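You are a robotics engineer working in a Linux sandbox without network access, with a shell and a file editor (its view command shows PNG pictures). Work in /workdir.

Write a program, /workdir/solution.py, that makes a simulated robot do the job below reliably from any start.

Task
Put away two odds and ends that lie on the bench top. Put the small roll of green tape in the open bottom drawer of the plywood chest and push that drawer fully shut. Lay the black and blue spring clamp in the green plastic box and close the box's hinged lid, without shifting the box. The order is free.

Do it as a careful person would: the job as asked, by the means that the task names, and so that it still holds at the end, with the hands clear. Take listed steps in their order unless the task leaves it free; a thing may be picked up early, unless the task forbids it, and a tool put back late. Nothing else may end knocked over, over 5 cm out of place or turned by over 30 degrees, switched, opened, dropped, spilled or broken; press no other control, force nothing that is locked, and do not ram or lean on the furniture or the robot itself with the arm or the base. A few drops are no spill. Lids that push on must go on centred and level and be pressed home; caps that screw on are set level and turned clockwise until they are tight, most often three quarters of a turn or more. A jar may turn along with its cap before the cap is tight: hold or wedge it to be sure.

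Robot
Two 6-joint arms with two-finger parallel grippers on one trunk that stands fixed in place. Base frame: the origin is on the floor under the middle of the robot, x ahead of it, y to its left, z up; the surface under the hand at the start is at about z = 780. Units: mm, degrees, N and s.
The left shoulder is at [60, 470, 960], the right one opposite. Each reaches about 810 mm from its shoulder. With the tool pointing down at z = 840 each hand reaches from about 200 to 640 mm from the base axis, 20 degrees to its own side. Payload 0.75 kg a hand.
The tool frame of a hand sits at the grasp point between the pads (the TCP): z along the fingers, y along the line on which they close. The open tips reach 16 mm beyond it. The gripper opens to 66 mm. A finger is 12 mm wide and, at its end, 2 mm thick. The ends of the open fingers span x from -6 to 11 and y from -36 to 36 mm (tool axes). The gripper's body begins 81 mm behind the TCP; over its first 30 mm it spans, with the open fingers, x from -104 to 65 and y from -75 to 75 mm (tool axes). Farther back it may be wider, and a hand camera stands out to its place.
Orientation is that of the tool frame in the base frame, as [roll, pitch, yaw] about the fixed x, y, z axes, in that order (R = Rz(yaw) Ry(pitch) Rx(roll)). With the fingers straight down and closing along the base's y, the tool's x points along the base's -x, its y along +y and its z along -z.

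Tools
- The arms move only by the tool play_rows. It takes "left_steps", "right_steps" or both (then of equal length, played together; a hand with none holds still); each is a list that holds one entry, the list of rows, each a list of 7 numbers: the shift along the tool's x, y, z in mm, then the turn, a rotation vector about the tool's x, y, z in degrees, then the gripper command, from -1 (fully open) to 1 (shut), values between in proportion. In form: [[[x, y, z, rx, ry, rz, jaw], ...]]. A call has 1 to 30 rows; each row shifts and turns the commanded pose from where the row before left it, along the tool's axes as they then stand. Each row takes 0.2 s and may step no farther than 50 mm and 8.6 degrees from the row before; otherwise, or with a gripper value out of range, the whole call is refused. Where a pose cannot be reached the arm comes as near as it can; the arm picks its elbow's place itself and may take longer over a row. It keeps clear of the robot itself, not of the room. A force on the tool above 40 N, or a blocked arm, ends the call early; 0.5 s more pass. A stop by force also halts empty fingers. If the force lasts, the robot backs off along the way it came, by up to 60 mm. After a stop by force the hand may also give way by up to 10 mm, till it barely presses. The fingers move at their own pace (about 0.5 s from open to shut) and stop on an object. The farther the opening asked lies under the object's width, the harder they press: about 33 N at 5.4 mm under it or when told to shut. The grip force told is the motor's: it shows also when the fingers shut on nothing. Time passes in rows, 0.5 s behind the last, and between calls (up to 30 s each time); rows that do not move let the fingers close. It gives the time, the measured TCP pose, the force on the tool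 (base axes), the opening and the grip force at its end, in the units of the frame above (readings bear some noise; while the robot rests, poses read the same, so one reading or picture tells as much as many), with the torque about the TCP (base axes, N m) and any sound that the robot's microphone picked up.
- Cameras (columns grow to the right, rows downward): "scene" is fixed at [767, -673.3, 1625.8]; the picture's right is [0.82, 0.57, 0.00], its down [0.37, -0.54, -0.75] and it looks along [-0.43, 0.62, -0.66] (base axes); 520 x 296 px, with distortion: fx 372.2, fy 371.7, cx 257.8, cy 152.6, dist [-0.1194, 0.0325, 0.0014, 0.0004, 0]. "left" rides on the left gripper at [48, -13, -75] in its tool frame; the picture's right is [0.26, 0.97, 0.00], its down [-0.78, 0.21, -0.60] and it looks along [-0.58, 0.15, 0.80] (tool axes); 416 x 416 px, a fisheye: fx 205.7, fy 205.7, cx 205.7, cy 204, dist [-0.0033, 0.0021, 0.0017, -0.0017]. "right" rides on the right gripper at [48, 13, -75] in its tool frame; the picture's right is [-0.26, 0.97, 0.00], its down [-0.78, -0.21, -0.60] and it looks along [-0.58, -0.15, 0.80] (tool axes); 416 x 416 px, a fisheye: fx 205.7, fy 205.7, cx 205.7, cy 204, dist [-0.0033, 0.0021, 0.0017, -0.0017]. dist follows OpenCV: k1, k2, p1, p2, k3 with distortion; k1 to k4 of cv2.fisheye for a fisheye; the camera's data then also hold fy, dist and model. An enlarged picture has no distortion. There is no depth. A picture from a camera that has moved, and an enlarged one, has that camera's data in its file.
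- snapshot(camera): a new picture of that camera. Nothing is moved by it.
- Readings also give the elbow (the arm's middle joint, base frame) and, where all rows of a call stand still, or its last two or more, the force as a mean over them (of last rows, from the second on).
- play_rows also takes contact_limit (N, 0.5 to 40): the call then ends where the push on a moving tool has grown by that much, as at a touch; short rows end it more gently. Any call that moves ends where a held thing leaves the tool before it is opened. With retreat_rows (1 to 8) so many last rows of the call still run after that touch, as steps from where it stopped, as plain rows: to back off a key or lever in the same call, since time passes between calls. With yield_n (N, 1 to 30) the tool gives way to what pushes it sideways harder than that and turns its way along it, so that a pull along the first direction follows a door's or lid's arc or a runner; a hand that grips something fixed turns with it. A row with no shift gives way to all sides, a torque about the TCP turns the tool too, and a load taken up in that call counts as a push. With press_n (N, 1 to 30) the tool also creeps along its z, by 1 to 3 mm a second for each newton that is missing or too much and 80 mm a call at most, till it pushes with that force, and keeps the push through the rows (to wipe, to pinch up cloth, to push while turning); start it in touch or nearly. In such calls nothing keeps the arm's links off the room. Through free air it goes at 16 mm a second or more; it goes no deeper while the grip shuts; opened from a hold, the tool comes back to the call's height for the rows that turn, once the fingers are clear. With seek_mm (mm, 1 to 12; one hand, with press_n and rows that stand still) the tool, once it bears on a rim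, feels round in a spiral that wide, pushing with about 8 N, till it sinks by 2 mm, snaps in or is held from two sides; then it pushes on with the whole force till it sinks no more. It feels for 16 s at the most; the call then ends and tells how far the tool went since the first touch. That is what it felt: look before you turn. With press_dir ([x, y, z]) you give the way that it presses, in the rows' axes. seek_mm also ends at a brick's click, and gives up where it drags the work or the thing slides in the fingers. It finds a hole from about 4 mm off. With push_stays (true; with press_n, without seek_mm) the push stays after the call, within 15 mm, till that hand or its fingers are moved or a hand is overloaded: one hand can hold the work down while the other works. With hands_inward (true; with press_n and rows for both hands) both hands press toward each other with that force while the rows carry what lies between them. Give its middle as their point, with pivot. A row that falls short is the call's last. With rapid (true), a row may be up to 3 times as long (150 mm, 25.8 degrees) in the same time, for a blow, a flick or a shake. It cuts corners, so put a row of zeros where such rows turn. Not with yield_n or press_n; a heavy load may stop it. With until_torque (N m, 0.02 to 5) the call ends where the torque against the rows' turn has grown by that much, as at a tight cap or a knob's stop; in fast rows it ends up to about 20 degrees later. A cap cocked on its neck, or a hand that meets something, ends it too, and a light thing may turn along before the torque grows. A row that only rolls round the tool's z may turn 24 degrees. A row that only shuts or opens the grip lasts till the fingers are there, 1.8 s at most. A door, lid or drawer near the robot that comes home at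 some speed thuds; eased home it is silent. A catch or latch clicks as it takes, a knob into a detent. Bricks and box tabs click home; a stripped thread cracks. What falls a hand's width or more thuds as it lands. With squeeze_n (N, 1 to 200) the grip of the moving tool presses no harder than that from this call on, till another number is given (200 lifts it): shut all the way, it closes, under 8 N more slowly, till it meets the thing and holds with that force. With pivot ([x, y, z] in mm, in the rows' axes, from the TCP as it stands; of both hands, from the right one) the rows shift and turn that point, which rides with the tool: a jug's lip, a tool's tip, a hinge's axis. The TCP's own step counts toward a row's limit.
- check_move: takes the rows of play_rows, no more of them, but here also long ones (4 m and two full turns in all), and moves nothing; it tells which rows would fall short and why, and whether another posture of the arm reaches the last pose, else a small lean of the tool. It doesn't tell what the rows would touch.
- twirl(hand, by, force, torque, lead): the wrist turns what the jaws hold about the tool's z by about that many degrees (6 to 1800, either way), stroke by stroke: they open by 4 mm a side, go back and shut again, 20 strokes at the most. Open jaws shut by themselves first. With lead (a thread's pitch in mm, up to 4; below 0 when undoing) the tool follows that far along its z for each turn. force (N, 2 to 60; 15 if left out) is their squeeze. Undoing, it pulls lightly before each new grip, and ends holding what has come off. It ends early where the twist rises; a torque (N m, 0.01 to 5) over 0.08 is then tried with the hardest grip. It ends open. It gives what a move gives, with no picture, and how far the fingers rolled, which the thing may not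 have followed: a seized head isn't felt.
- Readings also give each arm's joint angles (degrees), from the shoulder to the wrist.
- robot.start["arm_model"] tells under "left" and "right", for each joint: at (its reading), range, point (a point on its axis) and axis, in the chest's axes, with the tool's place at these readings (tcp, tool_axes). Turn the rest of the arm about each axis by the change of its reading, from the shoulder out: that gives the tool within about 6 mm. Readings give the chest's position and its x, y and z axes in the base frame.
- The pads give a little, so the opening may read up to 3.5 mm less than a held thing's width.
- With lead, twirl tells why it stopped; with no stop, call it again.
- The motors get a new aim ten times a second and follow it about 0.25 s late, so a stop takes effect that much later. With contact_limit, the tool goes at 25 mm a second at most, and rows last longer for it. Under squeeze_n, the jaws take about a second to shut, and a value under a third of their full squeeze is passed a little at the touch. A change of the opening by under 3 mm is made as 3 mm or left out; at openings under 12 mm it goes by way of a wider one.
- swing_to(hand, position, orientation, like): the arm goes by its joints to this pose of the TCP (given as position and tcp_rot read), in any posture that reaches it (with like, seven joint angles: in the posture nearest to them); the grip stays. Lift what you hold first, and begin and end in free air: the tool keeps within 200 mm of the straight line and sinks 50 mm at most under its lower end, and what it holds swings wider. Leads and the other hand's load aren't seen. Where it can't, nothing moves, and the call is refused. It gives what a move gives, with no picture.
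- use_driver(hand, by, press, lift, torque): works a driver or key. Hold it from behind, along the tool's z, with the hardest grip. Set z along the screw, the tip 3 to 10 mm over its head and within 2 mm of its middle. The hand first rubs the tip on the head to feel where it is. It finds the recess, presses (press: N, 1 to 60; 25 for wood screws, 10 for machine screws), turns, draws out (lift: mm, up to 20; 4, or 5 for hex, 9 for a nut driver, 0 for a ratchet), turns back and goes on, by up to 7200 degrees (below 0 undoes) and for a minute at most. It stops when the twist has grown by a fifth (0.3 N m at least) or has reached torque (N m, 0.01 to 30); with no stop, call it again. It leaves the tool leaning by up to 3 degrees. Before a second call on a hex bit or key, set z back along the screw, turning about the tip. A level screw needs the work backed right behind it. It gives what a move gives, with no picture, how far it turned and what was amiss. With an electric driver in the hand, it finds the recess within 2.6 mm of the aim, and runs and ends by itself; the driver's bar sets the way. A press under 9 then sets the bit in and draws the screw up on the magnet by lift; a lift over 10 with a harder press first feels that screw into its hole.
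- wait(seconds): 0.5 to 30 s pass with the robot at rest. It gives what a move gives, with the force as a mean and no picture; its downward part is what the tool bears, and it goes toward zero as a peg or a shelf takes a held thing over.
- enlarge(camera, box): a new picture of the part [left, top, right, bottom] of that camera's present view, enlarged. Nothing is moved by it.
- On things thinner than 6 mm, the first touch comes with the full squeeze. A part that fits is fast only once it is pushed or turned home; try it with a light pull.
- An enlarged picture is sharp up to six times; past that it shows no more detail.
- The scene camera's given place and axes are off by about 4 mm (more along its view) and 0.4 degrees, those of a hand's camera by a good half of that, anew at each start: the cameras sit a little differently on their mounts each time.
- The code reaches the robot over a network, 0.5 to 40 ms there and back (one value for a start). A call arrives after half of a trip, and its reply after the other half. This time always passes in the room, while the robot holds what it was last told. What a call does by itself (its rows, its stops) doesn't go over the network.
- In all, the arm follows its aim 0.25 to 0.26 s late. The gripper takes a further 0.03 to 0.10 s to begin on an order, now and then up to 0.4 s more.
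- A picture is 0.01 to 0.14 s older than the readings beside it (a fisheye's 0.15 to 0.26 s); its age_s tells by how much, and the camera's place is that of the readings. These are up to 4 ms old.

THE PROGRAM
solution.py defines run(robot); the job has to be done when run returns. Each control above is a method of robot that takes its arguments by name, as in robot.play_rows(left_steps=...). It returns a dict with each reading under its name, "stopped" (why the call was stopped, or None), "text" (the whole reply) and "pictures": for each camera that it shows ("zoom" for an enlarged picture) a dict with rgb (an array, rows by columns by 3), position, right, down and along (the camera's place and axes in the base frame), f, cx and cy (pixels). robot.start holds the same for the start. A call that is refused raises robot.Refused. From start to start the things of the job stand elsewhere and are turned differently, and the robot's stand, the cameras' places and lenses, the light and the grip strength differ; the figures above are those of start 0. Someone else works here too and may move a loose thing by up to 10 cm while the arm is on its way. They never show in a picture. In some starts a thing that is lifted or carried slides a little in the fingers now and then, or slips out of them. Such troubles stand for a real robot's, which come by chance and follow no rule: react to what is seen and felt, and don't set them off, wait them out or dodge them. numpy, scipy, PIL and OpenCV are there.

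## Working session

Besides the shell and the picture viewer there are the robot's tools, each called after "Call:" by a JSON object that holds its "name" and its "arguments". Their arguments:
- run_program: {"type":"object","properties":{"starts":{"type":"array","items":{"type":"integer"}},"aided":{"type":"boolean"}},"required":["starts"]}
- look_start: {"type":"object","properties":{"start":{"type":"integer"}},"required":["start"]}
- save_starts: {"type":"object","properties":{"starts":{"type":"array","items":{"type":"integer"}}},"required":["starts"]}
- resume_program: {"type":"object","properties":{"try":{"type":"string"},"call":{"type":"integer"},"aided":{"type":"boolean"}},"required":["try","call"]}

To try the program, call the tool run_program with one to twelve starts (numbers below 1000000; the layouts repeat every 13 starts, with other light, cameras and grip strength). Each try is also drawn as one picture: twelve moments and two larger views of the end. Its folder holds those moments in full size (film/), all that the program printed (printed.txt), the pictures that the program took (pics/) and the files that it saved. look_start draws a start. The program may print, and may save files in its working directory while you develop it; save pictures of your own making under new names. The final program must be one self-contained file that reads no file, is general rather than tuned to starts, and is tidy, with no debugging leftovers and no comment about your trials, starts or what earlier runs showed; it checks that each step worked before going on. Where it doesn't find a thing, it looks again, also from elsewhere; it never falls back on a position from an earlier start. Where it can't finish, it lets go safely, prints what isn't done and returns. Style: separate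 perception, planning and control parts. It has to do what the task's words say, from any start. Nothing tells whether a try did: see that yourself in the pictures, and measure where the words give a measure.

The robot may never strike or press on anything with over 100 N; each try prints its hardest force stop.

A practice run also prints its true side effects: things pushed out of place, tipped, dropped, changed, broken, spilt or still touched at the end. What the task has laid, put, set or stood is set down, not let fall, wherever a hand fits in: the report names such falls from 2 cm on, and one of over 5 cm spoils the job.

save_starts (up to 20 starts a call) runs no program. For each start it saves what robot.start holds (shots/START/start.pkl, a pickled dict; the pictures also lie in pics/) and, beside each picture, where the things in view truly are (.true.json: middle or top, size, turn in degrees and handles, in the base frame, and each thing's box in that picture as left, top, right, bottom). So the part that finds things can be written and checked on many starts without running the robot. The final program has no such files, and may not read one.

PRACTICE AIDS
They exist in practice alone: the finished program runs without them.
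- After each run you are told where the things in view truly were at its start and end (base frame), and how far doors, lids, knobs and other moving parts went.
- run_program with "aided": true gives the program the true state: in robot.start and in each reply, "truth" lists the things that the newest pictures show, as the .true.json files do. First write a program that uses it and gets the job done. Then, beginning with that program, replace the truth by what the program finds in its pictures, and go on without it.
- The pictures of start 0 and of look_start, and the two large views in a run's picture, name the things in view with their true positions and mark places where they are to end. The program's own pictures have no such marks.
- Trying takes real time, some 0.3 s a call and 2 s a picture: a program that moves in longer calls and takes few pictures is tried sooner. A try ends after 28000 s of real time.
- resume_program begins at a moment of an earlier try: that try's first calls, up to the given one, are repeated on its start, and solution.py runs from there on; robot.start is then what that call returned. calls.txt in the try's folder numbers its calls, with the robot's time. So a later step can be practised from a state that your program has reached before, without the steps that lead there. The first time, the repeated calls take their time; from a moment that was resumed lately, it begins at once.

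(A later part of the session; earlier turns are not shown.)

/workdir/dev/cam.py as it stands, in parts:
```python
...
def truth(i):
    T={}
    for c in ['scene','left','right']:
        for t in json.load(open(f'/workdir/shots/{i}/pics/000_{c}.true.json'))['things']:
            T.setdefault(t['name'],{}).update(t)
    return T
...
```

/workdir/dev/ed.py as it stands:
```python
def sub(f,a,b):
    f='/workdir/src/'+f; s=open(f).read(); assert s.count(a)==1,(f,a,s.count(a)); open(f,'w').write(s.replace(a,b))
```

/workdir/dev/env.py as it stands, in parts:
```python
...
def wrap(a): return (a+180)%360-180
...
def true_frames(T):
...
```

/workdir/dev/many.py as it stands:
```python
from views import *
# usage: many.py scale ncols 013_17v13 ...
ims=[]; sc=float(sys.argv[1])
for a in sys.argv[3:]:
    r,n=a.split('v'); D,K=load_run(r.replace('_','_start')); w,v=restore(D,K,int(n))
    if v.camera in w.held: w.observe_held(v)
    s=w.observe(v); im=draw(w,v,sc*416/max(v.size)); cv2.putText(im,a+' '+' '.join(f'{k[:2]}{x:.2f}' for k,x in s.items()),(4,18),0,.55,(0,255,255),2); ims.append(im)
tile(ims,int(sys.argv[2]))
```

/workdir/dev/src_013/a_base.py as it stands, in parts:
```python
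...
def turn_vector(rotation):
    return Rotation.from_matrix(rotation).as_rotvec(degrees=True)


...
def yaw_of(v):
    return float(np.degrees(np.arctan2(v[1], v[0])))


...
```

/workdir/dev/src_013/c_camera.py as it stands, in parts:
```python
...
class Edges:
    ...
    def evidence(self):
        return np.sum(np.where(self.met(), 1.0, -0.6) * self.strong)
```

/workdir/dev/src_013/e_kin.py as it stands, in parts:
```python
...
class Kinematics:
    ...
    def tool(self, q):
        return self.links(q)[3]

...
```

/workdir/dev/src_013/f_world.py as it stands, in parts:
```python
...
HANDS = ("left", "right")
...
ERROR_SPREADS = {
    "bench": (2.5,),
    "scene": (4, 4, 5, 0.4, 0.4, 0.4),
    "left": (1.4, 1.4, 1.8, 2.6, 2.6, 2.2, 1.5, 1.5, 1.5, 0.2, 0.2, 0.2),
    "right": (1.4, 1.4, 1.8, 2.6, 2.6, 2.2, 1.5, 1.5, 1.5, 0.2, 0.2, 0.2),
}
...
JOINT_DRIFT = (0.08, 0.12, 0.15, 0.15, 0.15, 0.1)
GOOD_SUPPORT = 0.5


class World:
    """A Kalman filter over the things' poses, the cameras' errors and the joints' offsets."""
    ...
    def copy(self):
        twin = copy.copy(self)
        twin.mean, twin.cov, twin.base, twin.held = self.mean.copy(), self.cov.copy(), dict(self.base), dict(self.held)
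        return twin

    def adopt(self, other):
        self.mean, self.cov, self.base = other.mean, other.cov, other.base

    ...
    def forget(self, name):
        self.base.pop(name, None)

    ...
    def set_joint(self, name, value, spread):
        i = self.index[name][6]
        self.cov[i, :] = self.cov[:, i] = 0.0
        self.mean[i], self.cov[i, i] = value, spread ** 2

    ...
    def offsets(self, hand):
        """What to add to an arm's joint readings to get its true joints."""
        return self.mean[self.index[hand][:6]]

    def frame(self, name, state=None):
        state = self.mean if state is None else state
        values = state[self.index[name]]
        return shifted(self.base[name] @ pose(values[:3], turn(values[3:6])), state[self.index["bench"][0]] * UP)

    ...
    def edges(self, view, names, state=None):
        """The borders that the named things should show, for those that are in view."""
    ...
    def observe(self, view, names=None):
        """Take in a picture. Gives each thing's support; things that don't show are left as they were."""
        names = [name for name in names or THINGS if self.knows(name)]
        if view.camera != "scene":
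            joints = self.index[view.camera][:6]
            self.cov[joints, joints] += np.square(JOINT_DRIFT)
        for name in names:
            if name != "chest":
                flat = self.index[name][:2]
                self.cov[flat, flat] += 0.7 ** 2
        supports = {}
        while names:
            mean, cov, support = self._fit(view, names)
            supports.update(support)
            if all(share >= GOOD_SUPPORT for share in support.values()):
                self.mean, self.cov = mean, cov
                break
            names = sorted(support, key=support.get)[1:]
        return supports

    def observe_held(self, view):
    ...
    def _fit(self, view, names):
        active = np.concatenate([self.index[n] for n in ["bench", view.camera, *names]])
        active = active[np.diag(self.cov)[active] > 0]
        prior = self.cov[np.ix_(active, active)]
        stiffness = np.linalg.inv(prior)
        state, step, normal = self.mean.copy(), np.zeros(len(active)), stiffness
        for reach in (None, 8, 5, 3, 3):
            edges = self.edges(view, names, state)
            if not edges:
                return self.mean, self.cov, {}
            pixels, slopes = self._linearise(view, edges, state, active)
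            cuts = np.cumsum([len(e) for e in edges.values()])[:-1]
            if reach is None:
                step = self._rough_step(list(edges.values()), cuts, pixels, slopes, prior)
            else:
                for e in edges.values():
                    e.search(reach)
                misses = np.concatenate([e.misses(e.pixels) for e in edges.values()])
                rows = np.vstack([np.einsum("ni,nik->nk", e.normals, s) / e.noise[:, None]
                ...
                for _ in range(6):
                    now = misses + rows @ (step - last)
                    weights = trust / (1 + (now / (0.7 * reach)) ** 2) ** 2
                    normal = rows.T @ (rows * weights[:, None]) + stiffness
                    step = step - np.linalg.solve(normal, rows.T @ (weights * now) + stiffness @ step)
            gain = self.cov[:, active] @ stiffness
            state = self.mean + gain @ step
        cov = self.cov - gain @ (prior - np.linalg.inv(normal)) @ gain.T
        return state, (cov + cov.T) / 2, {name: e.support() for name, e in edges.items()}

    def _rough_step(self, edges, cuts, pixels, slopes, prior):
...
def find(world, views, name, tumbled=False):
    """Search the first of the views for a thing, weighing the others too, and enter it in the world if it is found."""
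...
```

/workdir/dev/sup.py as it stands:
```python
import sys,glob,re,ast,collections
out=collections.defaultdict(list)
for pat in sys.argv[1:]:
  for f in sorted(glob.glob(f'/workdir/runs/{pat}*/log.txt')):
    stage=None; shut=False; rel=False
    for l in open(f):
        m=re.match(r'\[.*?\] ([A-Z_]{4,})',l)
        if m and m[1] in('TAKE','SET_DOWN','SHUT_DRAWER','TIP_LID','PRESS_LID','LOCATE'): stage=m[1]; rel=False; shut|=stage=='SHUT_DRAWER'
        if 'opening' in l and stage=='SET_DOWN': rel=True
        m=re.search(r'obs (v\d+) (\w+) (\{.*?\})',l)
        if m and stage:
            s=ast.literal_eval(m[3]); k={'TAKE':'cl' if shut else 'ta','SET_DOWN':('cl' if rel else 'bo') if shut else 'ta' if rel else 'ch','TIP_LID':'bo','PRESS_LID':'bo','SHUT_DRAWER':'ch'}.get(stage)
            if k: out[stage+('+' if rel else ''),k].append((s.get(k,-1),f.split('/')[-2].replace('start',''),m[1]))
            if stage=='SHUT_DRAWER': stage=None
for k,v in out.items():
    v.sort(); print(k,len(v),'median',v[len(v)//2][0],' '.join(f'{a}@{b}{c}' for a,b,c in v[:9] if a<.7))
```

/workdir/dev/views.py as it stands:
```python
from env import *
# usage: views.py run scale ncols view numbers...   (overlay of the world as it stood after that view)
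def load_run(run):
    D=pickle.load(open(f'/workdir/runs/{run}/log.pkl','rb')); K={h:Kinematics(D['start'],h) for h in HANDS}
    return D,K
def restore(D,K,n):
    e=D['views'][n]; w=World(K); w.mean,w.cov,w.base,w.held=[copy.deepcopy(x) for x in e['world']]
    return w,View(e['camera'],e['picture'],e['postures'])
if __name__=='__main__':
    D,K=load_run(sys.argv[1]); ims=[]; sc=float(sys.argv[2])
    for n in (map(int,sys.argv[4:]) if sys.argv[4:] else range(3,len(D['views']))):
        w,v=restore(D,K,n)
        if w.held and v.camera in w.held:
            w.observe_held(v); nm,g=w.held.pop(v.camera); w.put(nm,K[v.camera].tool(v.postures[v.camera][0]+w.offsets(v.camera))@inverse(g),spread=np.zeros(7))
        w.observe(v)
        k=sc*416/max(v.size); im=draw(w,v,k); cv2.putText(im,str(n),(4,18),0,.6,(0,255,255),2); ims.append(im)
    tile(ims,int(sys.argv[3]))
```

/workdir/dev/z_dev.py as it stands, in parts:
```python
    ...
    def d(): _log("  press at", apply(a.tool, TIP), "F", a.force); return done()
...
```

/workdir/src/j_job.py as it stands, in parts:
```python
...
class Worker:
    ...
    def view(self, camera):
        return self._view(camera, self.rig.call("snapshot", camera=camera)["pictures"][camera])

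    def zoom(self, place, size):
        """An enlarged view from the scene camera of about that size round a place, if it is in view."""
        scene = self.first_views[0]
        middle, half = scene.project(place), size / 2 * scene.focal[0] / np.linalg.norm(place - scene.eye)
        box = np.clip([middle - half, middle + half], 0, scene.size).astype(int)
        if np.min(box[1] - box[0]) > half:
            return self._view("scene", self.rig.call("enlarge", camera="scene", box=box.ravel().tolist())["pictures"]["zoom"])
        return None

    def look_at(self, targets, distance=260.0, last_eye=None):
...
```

```bash
cd /workdir; grep "obs\|find\|SETB\|TAKE\|opening" runs/014_start38/log.txt | cut -c1-170 | head -44; cd dev; export OMP_NUM_THREADS=1; cat > offs.py <<'E'
from views import *
D,K=load_run(sys.argv[1])
for n in range(3,len(D['views'])):
    w,v=restore(D,K,n); i=w.index[sys.argv[2]]
    if D['views'][n-1]['camera']==sys.argv[2]: print('after',n-1,w.mean[i],'sd',np.sqrt(np.diag(w.cov)[i[:6]]))
E
python offs.py 014_start38 right
```

```text
[0 0s]  obs v0 scene {} 
[0 0s]  find v0+0 chest False 
[0 0s]  find v0+0 box True  bo(359,-183,780,76d,j106.4)
[0 0s]  find v0+0 tape True  bo(359,-184,780,76d,j106.6) ta(476,268,780)
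[0 0s]  find v0+0 clamp True  bo(359,-185,779,76d,j106.8) ta(477,268,779) cl(453,95,779,-74d)
[0 0s]  obs v1 left {'bo': 0.72, 'ta': 0.89, 'cl': 0.74}  bo(357,-185,779,76d,j105.7) ta(474,268,779) cl(455,96,779,-72d)
[0 0s]  find v1+0 chest True  bo(355,-184,779,76d,j105.2) ta(473,268,779) cl(453,97,779,-72d) ch(792,198,779,-2d,j259.8)
[0 0s]  obs v2 right {'ch': 0.0, 'bo': 0.71, 'cl': 0.88}  bo(357,-181,779,76d,j105.1) ta(474,270,779) cl(455,99,779,-72d) ch(794,201,779,-2d,j259.7)
[2 7s]  obs v3 left {'ch': 0.98, 'ta': 0.91, 'cl': 0.3}  bo(360,-183,779,76d,j105.4) ta(476,267,779) cl(458,97,779,-72d) ch(798,200,779,-1d,j262.1)
[2 7s] TAKE
[5 20s]  obs v4 left {'ch': 0.0, 'bo': 0.93, 'ta': 0.99, 'cl': 0.94}  bo(359,-183,779,76d,j105.1) ta(476,268,779) cl(458,96,779,-72d) ch(799,202,779,-1d,j262.2)
[7 22s]  obs v5 left {'ch': 0.0, 'bo': 0.94, 'ta': 0.98, 'cl': 0.97}  bo(358,-183,778,76d,j105.1) ta(476,268,778) cl(458,96,778,-72d) ch(799,202,778,-1d,j262.5)
[9 26s]   opening 0.0 -> 13.9
[14 38s]  obs v7 left {'ch': 0.61}  bo(360,-185,777,76d,j105.1) cl(458,95,777,-72d) ch(797,201,777,-1d,j260.1)
[18 48s]   opening 27.0 -> 26.6
[22 58s]  obs v8 left {'ch': 0.7, 'ta': 0.81}  bo(360,-185,777,76d,j105.2) cl(459,95,777,-72d) ch(799,200,777,-1d,j261.8) ta(688,225,803)
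[29 83s]  obs v9 left {'ch': 0.92}  bo(360,-184,778,76d,j105.1) cl(458,96,778,-72d) ch(799,200,778,-1d,j1.5)
[31 93s]  obs v10 left {'ch': 1.0, 'bo': 0.86, 'cl': 0.7}  bo(360,-183,777,76d,j105.0) cl(458,96,777,-72d) ch(799,200,777,-1d,j0.1)
[31 93s] TAKE
[34 115s]  obs v11 left {'bo': 0.83, 'cl': 0.94}  bo(360,-184,777,76d,j105.0) cl(458,96,777,-72d) ch(799,200,777,-1d,j0.1)
[36 117s]  obs v12 left {'cl': 0.91}  bo(360,-184,777,76d,j105.0) cl(458,96,777,-72d) ch(799,200,777,-1d,j0.2)
[38 121s]   opening 0.0 -> 53.8
[48 141s]   opening 64.0 -> 63.7
[50 144s]  obs v15 left {'bo': 0.65, 'cl': 0.94}  bo(361,-185,776,76d,j105.0) ch(799,200,776,-1d,j0.2) cl(365,39,776,88d)
[50 144s] TAKE
[53 161s]  obs v16 right {'bo': 0.09, 'cl': 0.27}  bo(361,-185,776,76d,j105.0) ch(799,200,776,-1d,j0.2) cl(365,39,776,88d)
[53 161s]  find v16+0 clamp True  bo(363,-184,776,77d,j105.0) ch(800,203,776,-1d,j0.2) cl(479,15,776,55d)
[53 161s] SETBACK the clamp has been moved
[53 161s] TAKE
[56 174s]  obs v17 right {'ch': 0.2, 'cl': 0.82}  bo(363,-184,776,77d,j104.9) ch(800,203,776,-1d,j0.2) cl(489,14,776,55d)
[58 176s]  obs v18 right {'ch': 0.24, 'cl': 0.83}  bo(363,-183,776,77d,j105.0) ch(800,203,776,-1d,j0.2) cl(490,15,776,55d)
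[60 180s]   opening 0.0 -> 54.0
[65 191s] SETBACK the clamp has slid in the fingers
[69 201s] SETBACK the clamp has slid in the fingers
[73 211s]  obs v24 right {'bo': 0.07}  bo(363,-183,776,77d,j105.0) ch(800,203,776,-1d,j0.2)
[73 211s]  find v24+0 box False  bo(363,-183,776,77d,j105.0) ch(800,203,776,-1d,j0.2)
[73 211s] SETBACK the box isn't where it was
[75 216s]  obs v25 right {'bo': 0.37}  bo(363,-183,776,77d,j105.0) ch(800,203,776,-1d,j0.2)
[75 216s]  find v25+0 box False  bo(363,-183,776,77d,j105.0) ch(800,203,776,-1d,j0.2)
[76 216s]  obs v26 scene {'ch': 0.46, 'bo': 0.93}  bo(363,-183,777,77d,j105.0) ch(800,203,777,-1d,j0.1)
[79 221s]  obs v28 right {'bo': 0.09}  bo(363,-183,777,77d,j105.0) ch(800,203,777,-1d,j0.1)
[79 221s]  find v28+0 box False  bo(363,-183,777,77d,j105.0) ch(800,203,777,-1d,j0.1)
[83 232s]   opening 64.0 -> 64.1
[85 236s]  obs v29 right {'bo': 0.19, 'cl': 0.86}  bo(363,-183,777,77d,j105.0) ch(800,204,777,-1d,j0.1) cl(358,-193,781,-103d)
after 2 [-1.6 -1.1 -1.   0.9  1.6 -0.1  0.1 -0.5 -0.2 -0.   0.  -0. ] sd [1.  1.  1.1 0.5 1.  1. ]
after 16 [-2.6  0.3 -1.   1.2  0.5 -1.2  0.3 -0.6 -0.1 -0.   0.  -0. ] sd [0.7 0.6 1.1 0.4 0.9 0.7]
after 17 [-3.   0.6 -1.1  1.1  0.6 -1.7  2.4  3.9 -1.1 -0.1 -0.  -0. ] sd [0.6 0.5 1.1 0.4 0.7 0.6]
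after 18 [-3.   0.4 -1.   1.2  0.2 -1.8  2.8  4.  -1.1 -0.  -0.1 -0. ] sd [0.6 0.5 1.1 0.4 0.7 0.6]
after 19 [-3.   0.4 -1.   1.2  0.2 -1.8  2.8  4.  -1.1 -0.  -0.1 -0. ] sd [0.6 0.5 1.1 0.4 0.7 0.6]
after 20 [-3.   0.4 -1.   1.2  0.2 -1.8  2.8  4.  -1.1 -0.  -0.1 -0. ] sd [0.6 0.5 1.1 0.4 0.7 0.6]
after 21 [-3.   0.4 -1.   1.2  0.2 -1.8  2.8  4.  -1.1 -0.  -0.1 -0. ] sd [0.6 0.5 1.1 0.4 0.7 0.6]
after 22 [-3.   0.4 -1.   1.2  0.2 -1.8  2.8  4.  -1.1 -0.  -0.1 -0. ] sd [0.6 0.5 1.1 0.4 0.7 0.6]
after 23 [-3.   0.4 -1.   1.2  0.2 -1.8  2.8  4.  -1.1 -0.  -0.1 -0. ] sd [0.6 0.5 1.1 0.4 0.7 0.6]
after 24 [-3.   0.4 -1.   1.2  0.2 -1.8  2.8  4.  -1.1 -0.  -0.1 -0. ] sd [0.6 0.6 1.1 0.4 0.7 0.6]
after 25 [-3.   0.4 -1.   1.2  0.2 -1.8  2.8  4.  -1.1 -0.  -0.1 -0. ] sd [0.6 0.6 1.1 0.5 0.7 0.6]
after 27 [-3.   0.4 -1.   1.2  0.3 -1.8  2.7  4.  -1.1 -0.  -0.1 -0. ] sd [0.6 0.6 1.1 0.5 0.7 0.6]
after 28 [-3.   0.4 -1.   1.2  0.3 -1.8  2.7  4.  -1.1 -0.  -0.1 -0. ] sd [0.6 0.6 1.1 0.5 0.7 0.6]
after 29 [-2.5  0.9 -0.7  0.4  0.4 -1.3  3.1  4.1 -0.8 -0.1 -0.2 -0. ] sd [0.6 0.6 1.  0.4 0.7 0.6]
after 30 [-2.5  1.  -0.9  0.3  0.5 -1.3  3.1  4.1 -0.9 -0.1 -0.2 -0. ] sd [0.5 0.5 0.9 0.4 0.6 0.6]
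after 31 [-2.2  1.1 -1.7  0.1  0.5 -1.1  3.3  4.2 -0.6 -0.1 -0.2 -0. ] sd [0.5 0.5 0.8 0.4 0.6 0.6]
```

```bash
cd /workdir/dev; export OMP_NUM_THREADS=1; python many.py 1.0 4 014_38v2 014_38v16 014_38v17 014_38v24 014_38v25 014_38v29 014_38v30 014_38v32
```

```text
(no output)
```

View /workdir/dev/t.png

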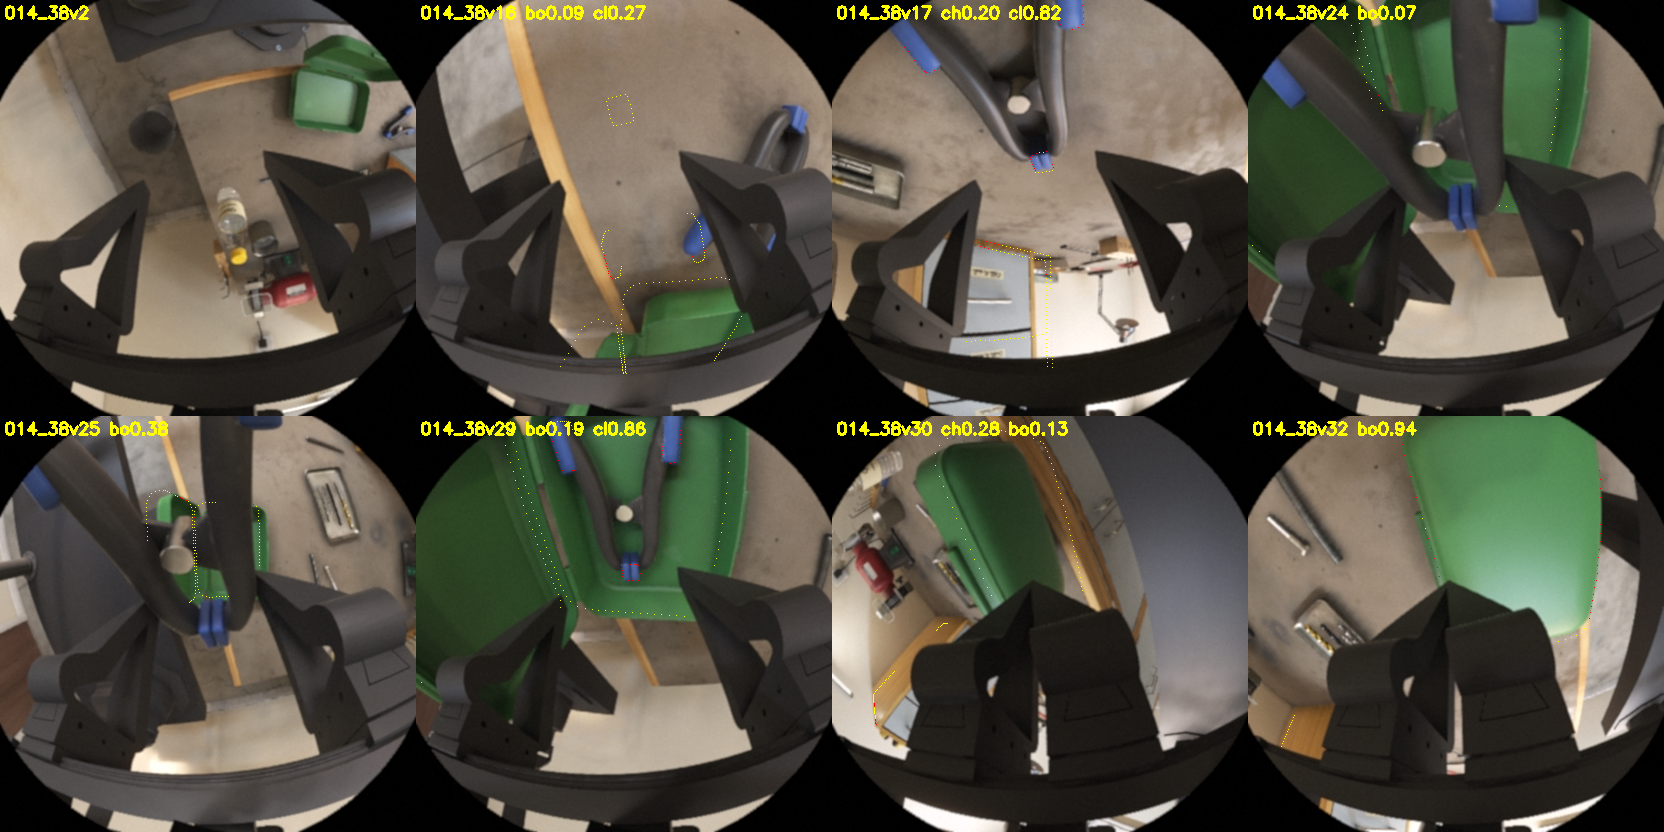

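```bash
cd /workdir
cd dev; export OMP_NUM_THREADS=1; python - <<'E'
from ed import sub
sub('f_world.py','''        """Take in a picture. Gives each thing's support; things that don't show are left as they were."""''',
'''        """Take in a picture by the largest, best showing set of things that fit it together.

        Gives the support of each thing that should show: 0 for those outside that set, which stay as they were."""''')
sub('f_world.py','''        supports = {}
        while names:
            mean, cov, support = self._fit(view, names)
            supports.update(support)
            if all(share >= GOOD_SUPPORT for share in support.values()):
                self.mean, self.cov = mean, cov
                break
            names = sorted(support, key=support.get)[1:]
        return supports
''','''        supports = dict.fromkeys(self.edges(view, names), 0.0)
        for count in range(len(supports), 0, -1):
            fits = [self._fit(view, chosen) for chosen in itertools.combinations(supports, count)]
            fits = [fit for fit in fits if fit and min(fit.supports.values()) >= GOOD_SUPPORT]
            if fits:
                self.mean, self.cov, found, _ = max(fits, key=lambda fit: fit.evidence)
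                return {**supports, **found}
        return supports

    def recalibrate(self, view, name):
        """Fit a holder with the camera's errors in doubt again; tells whether it shows clearly then."""
        trial, errors = self.copy(), self.index[view.camera]
        trial.cov[errors, errors] += np.square(ERROR_SPREADS[view.camera])
        if trial.observe(view, [name]).get(name, 0.0) < GOOD_SUPPORT + 0.1:
            return False
        self.adopt(trial)
        return True
''')
sub('f_world.py','''                return self.mean, self.cov, {}
''','''                return None
''')
sub('f_world.py','''        return state, (cov + cov.T) / 2, {name: e.support() for name, e in edges.items()}
''','''        supports = {name: e.support() for name, e in edges.items()}
        return Fit(state, (cov + cov.T) / 2, supports, sum(e.evidence() for e in edges.values()))
''')
sub('f_world.py','''GOOD_SUPPORT = 0.5
''','''GOOD_SUPPORT = 0.5

Fit = collections.namedtuple("Fit", "mean cov supports evidence")
''')
E
cat > t13.py <<'E'
from views import *
def st(w): return ' '.join(f"{n[:2]}{w.frame(n)[:3,3].round()}" for n in w.base)
def r(s): return {k[:2]:round(float(x),2) for k,x in s.items()}
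D,K=load_run('014_start38'); w,v=restore(D,K,16)
print(r(w.observe(v)),w.offsets('right')); print(find(w,[v],'clamp',tumbled=True),st(w),w.offsets('right'))
for n in (17,18,24,25,28,29,30):
    w2,v=restore(D,K,n); w.held=w2.held
    if n==24: w.forget('clamp')
    print(n,r(w.observe(v)),st(w),w.mean[w.index['right']])
print('recalibrate from the corrupted state')
for n in (17,24,25,28,29,30):
    w,v=restore(D,K,n); nm='chest' if n==17 else 'box'; q=v.postures['right'][0]; a=K['right'].tool(q+w.offsets('right'))
    print(n,w.recalibrate(v,nm),(K['right'].tool(q+w.offsets('right'))-a)[:3,3],r(w.observe(v)),w.mean[w.index['right']])
E
time python t13.py
```

```text
{'bo': 0.0, 'cl': 0.0} [-1.7 -0.8 -1.   0.7  1.1 -0.4]
True bo[ 363. -184.  776.] ch[800. 203. 776.] cl[479.  15. 776.] [-2.6  0.3 -1.   1.2  0.5 -1.2]
17 {'ch': 0.0, 'cl': 0.82} bo[ 363. -184.  776.] ch[800. 203. 776.] cl[489.  14. 776.] [-3.   0.6 -1.1  1.1  0.6 -1.7  2.4  3.9 -1.1 -0.1 -0.  -0. ]
18 {'ch': 0.0, 'cl': 0.78} bo[ 363. -183.  776.] ch[800. 203. 776.] cl[490.  15. 776.] [-3.   0.4 -1.   1.2  0.2 -1.8  2.8  4.  -1.1 -0.  -0.1 -0. ]
24 {'bo': 0.0} bo[ 363. -183.  776.] ch[800. 203. 776.] [-3.   0.4 -1.   1.2  0.2 -1.8  2.8  4.  -1.1 -0.  -0.1 -0. ]
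25 {'bo': 0.0} bo[ 363. -183.  776.] ch[800. 203. 776.] [-3.   0.4 -1.   1.2  0.2 -1.8  2.8  4.  -1.1 -0.  -0.1 -0. ]
28 {'bo': 0.0} bo[ 363. -183.  776.] ch[800. 203. 776.] [-3.   0.4 -1.   1.2  0.2 -1.8  2.8  4.  -1.1 -0.  -0.1 -0. ]
29 {'bo': 0.63} bo[ 369. -184.  776.] ch[802. 206. 776.] [-1.9  0.3 -0.2  1.6 -0.4 -0.6  3.7  3.4 -1.3  0.1  0.1 -0. ]
30 {'ch': 0.71, 'bo': 0.79} bo[ 373. -181.  776.] ch[803. 209. 776.] [-1.9  0.5 -0.1  2.  -1.1 -0.5  3.4  4.1 -2.6  0.1  0.1 -0. ]
recalibrate from the corrupted state
17 True [-22.6  21.2   2. ] {'ch': 0.78, 'cl': 0.81} [-0.1 -0.2  0.3  1.2 -1.9 -0.1  5.6  0.1 -0.8  0.  -0.2 -0. ]
24 False [0. 0. 0.] {'bo': 0.0} [-3.   0.4 -1.   1.2  0.2 -1.8  2.8  4.  -1.1 -0.  -0.1 -0. ]
25 False [0. 0. 0.] {'bo': 0.0} [-3.   0.4 -1.   1.2  0.2 -1.8  2.8  4.  -1.1 -0.  -0.1 -0. ]
28 False [0. 0. 0.] {'bo': 0.0} [-3.   0.4 -1.   1.2  0.3 -1.8  2.7  4.  -1.1 -0.  -0.1 -0. ]
29 True [-12.5   7.9  -3.7] {'bo': 0.68, 'cl': 0.86} [-0.2  0.4 -0.   0.4 -0.5  1.6  3.3  3.2 -1.2 -0.1 -0.1  0. ]
30 True [-16.5   2.6  -1.2] {'ch': 0.99, 'bo': 0.74} [ 0.7 -1.   1.2  0.9 -1.6  1.5  4.2  4.5 -1.5 -0.  -0.2  0. ]
real	0m3.424s
user	0m3.166s
sys	0m0.136s
```

```bash
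cd /workdir/dev; export OMP_NUM_THREADS=1; cat > t14.py <<'E'
from views import *
def r(s): return {k[:2]:round(float(x),2) for k,x in s.items()}
D,K=load_run('014_start38'); w0,_=restore(D,K,16); w0.forget('clamp'); i=w0.index['right']
def fresh(k=1):
    w=w0.copy(); w.mean[i]=0; w.cov[i,:]=0; w.cov[:,i]=0; w.cov[i,i]=np.square(ERROR_SPREADS['right'])*k; return w
for n in (2,16,17,24,25,29,30):
    for seed in range(2):
        w=fresh(); w.random=np.random.default_rng(seed); w2,v=restore(D,K,n); w.held=w2.held
        if n==2: w.set_joint('chest',260,1)
        print(n,r(w.observe(v)),w.mean[i][:9])
for order in ((30,29,17,16,25,24,2),):
    w=fresh()
    for n in order:
        w2,v=restore(D,K,n); w.held=w2.held; w.set_joint('chest',260*(n==2),1); print('seq',n,r(w.observe(v)),w.mean[i][:9],w.frame('box')[:3,3])
E
python t14.py
```

```text
2 {'bo': 0.75} [-1.6 -0.9 -1.1  0.6  1.1  0.   0.1 -0.4 -0.2]
2 {'bo': 0.75} [-1.5 -0.9 -1.1  0.6  1.1  0.   0.1 -0.4 -0.2]
16 {'bo': 0.0} [0. 0. 0. 0. 0. 0. 0. 0. 0.]
16 {'bo': 0.0} [0. 0. 0. 0. 0. 0. 0. 0. 0.]
17 {'ch': 0.66} [ 0.5 -0.5  0.3  0.8 -1.1  1.6  0.3  0.2 -0.2]
17 {'ch': 0.66} [ 0.5 -0.5  0.3  0.8 -1.1  1.6  0.3  0.2 -0.2]
24 {'bo': 0.51} [-1.1 -0.   0.5  2.3 -0.9  0.1 -0.2 -0.   0.1]
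24 {'bo': 0.0} [0. 0. 0. 0. 0. 0. 0. 0. 0.]
25 {'bo': 0.0} [0. 0. 0. 0. 0. 0. 0. 0. 0.]
25 {'bo': 0.0} [0. 0. 0. 0. 0. 0. 0. 0. 0.]
29 {'bo': 0.66} [ 0.2  0.2  0.4  0.3 -0.9  2.   0.1 -0.1  0.1]
29 {'bo': 0.66} [ 0.2  0.2  0.4  0.3 -0.9  2.   0.1 -0.1  0.1]
30 {'ch': 0.98, 'bo': 0.67} [ 1.9 -1.7  2.7  0.6 -1.4  2.9  0.9  0.4 -0. ]
30 {'ch': 0.98, 'bo': 0.69} [ 1.9 -1.7  2.7  0.6 -1.4  2.9  0.9  0.4 -0. ]
seq 30 {'ch': 0.98, 'bo': 0.67} [ 1.9 -1.7  2.7  0.6 -1.4  2.9  0.9  0.4 -0. ] [ 363.1 -181.7  776.7]
seq 29 {'bo': 0.0} [ 1.9 -1.7  2.7  0.6 -1.4  2.9  0.9  0.4 -0. ] [ 363.1 -181.7  776.7]
seq 17 {'ch': 0.85} [ 0.8 -1.9  3.   0.5 -2.6  2.   1.   0.7 -0.8] [ 367.5 -180.1  776.4]
seq 16 {'bo': 0.0} [ 0.8 -1.9  3.   0.5 -2.6  2.   1.   0.7 -0.8] [ 367.5 -180.1  776.4]
seq 25 {'bo': 0.0} [ 0.8 -1.9  3.   0.5 -2.6  2.   1.   0.7 -0.8] [ 367.5 -180.1  776.4]
seq 24 {'bo': 0.0} [ 0.8 -1.9  3.   0.5 -2.6  2.   1.   0.7 -0.8] [ 367.5 -180.1  776.4]
seq 2 {'bo': 0.62} [ 0.8 -1.8  2.7  0.3 -2.8  2.2  1.1  0.6 -1.2] [ 367.1 -179.5  776.1]
```

```bash
cd /workdir/dev; export OMP_NUM_THREADS=1; cat > t15.py <<'E'
from views import *
import glob
# first working view of each hand: how far was the tool (relative to the box) from what the end-of-run estimate says
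rows=[]
for r in sorted(glob.glob('/workdir/runs/01[234]_*')):
    r=r.split('/')[-1]; D,K=load_run(r); N=len(D['views']); we,_=restore(D,K,N-1); w3,_=restore(D,K,3)
    for h in HANDS:
        ns=[n for n in range(3,N) if D['views'][n]['camera']==h]
        if len(ns)<3: continue
        wl,_=restore(D,K,min(ns[-1]+1,N-1))
        q=D['views'][ns[0]]['postures'][h][0]; w0,_=restore(D,K,ns[0]); q2=D['views'][ns[1]]['postures'][h][0]; w1,_=restore(D,K,ns[1])
        def rel(w,q,o=None): return K[h].tool(q+(w.offsets(h) if o is None else o))[:3,3]-w.frame('box')[:3,3]
        i=w3.index[h][:6]; d=wl.offsets(h)-w3.offsets(h); m=np.sqrt(d@np.linalg.solve(w3.cov[np.ix_(i,i)]+np.diag(JOINT_DRIFT)**2*len(ns),d)/6)
        rows.append((h,r,np.linalg.norm(rel(w0,q)-rel(wl,q)),np.linalg.norm(rel(w0,q,np.zeros(6))-rel(wl,q)),np.linalg.norm(rel(w1,q2)-rel(wl,q2)),m))
for h in HANDS:
    a=np.array([x[2:] for x in rows if x[0]==h]); nm=[x[1] for x in rows if x[0]==h]
    print(h,len(a)); 
    for k,t in enumerate(('first view err','with zero offsets','second view err','mahalanobis')): print('  ',t,np.percentile(a[:,k],[25,50,75,90,100]),[nm[j] for j in np.argsort(-a[:,k])[:3]])
E
python t15.py
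```

```text
left 28
   first view err [ 4.9  7.2  9.6 14.4 20.6] ['014_start34', '013_start16', '014_start28']
   with zero offsets [ 6.3  7.5  9.1 12.5 20.5] ['013_start17', '014_start30', '014_start28']
   second view err [ 3.8  4.8  7.7  8.9 14.4] ['014_start34', '014_start30', '013_start17']
   mahalanobis [0.7 0.8 0.9 1.1 1.2] ['013_start20', '013_start16', '014_start34']
right 14
   first view err [ 8.4 12.6 19.1 23.4 27.9] ['014_start38', '014_start32', '014_start26']
   with zero offsets [ 6.4  9.2 11.7 12.3 12.7] ['014_start31', '013_start20', '013_start16']
   second view err [ 4.2  4.7  6.8  8.8 28.4] ['014_start38', '014_start31', '013_start21']
   mahalanobis [0.7 0.9 1.  1.2 1.6] ['014_start31', '014_start29', '014_start38']
```

```bash
cd /workdir/dev; export OMP_NUM_THREADS=1; grep -n "def true_frames" -A10 env.py | head -14; cat > t16.py <<'E'
from views import *
import glob
O={h:[] for h in HANDS}; T=[]; S=[]; B=[]
for r in sorted(glob.glob('/workdir/runs/01[0234]_*')):
    r=r.split('/')[-1]
    if r in('014_start38','010_start10'): continue
    try: D,K=load_run(r)
    except Exception: continue
    N=len(D['views']); w,_=restore(D,K,N-1); tf=true_frames(truth(int(r[9:])%13)); H=[]; z=[]; R=[]
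    def obs(s):
        o=[]
        for n in('box','chest'): F=w.frame(n,s); o+=[F[0,3]-tf[n][0][0,3],F[1,3]-tf[n][0][1,3],wrap(yaw_of(F[:3,0])-yaw_of(tf[n][0][:3,0]))]
        return np.array(o+[s[w.index['bench'][0]]])
    z=obs(w.mean); B.append(z); H=np.stack([(obs(w.mean+.01*e)-z)/.01 for e in np.eye(len(w.mean))],1); G=w.cov@H.T@np.linalg.inv(H@w.cov@H.T+np.diag([1,1,.4,1.5,1.5,.3,.5])**2); m=w.mean-G@z
    for h in HANDS:
        ns=[n for n in range(3,N) if D['views'][n]['camera']==h]
        if len(ns)<3: continue
        o=m[w.index[h]]; O[h].append(o)
        for n in ns:
            q=D['views'][n]['postures'][h][0]; a,b=K[h].tool([q,q+o[:6]]); T.append([*(b-a)[:3,3],np.linalg.norm(turn_vector(a[:3,:3].T@b[:3,:3]))])
np.set_printoptions(precision=2)
for h in HANDS: a=np.array(O[h]); print(h,len(a),'mean',a.mean(0),'\n   sd',a.std(0))
a=np.vstack([O['left'],O['right']]); print(np.corrcoef(a[:,:6].T))
T=np.array(T); print('tcp err mean',T.mean(0),'sd',T.std(0),'norm pct',np.percentile(np.linalg.norm(T[:,:3],axis=1),[50,90,99]))
print('final estimate - truth: mean',np.mean(B,0),'sd',np.std(B,0))
E
python t16.py
```

```text
9:def true_frames(T):
10-    out={}
11-    if 'odds and ends drawer' in T:
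12-        d=T['odds and ends drawer']; now=d.get('now',260); x,y=(d['centre'][0]+now-260,d['centre'][1]) if 'centre' in d else (d['top'][0]+7,d['top'][1])
13-        out['chest']=(level_pose(x+95.2,y,780,0),now)
14-    if 'green box' in T and 'plastic box lid' in T: b=T['green box']; out['box']=(level_pose(*b['top'][:2],780,b['yaw']),T['plastic box lid']['now'])
15-    if 'spare insulating tape' in T: t=T['spare insulating tape']; out['tape']=(level_pose(*t['centre'][:2],t['centre'][2]-9,0),0)
16-    if 'spring clamp' in T: c=T['spring clamp']; out['clamp']=(level_pose(*c['centre'][:2],c['centre'][2]-12,c['yaw'])@pose((8,-22.5,0)),0)
17-    return out
18-def errs(w,TF):
19-    s=''
left 37 mean [ 0.08  0.39 -0.45 -0.13  0.6  -0.25  1.64  0.19 -0.4   0.05 -0.12 -0.  ] 
   sd [0.65 0.48 0.59 1.77 1.33 2.15 1.59 1.36 1.89 0.22 0.16 0.02]
right 18 mean [-0.12 -0.47  0.8   0.84 -0.92  1.63 -0.02  0.84  1.27  0.02 -0.06  0.01] 
   sd [0.37 0.28 0.37 0.68 1.08 1.9  1.74 1.42 1.67 0.15 0.16 0.02]
[[ 1.   -0.09 -0.11 -0.86  0.27 -0.01]
 [-0.09  1.   -0.92  0.13  0.65 -0.21]
 [-0.11 -0.92  1.    0.04 -0.75  0.16]
 [-0.86  0.13  0.04  1.   -0.16  0.19]
 [ 0.27  0.65 -0.75 -0.16  1.    0.02]
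 [-0.01 -0.21  0.16  0.19  0.02  1.  ]]
tcp err mean [-0.17  0.72 -0.94  2.96] sd [2.56 3.93 2.71 1.33] norm pct [ 4.44  7.69 16.09]
final estimate - truth: mean [ 0.68 -1.16  0.15 -0.91  0.67  0.14 -0.68] sd [4.21 3.46 0.41 3.91 4.59 0.42 1.86]
```

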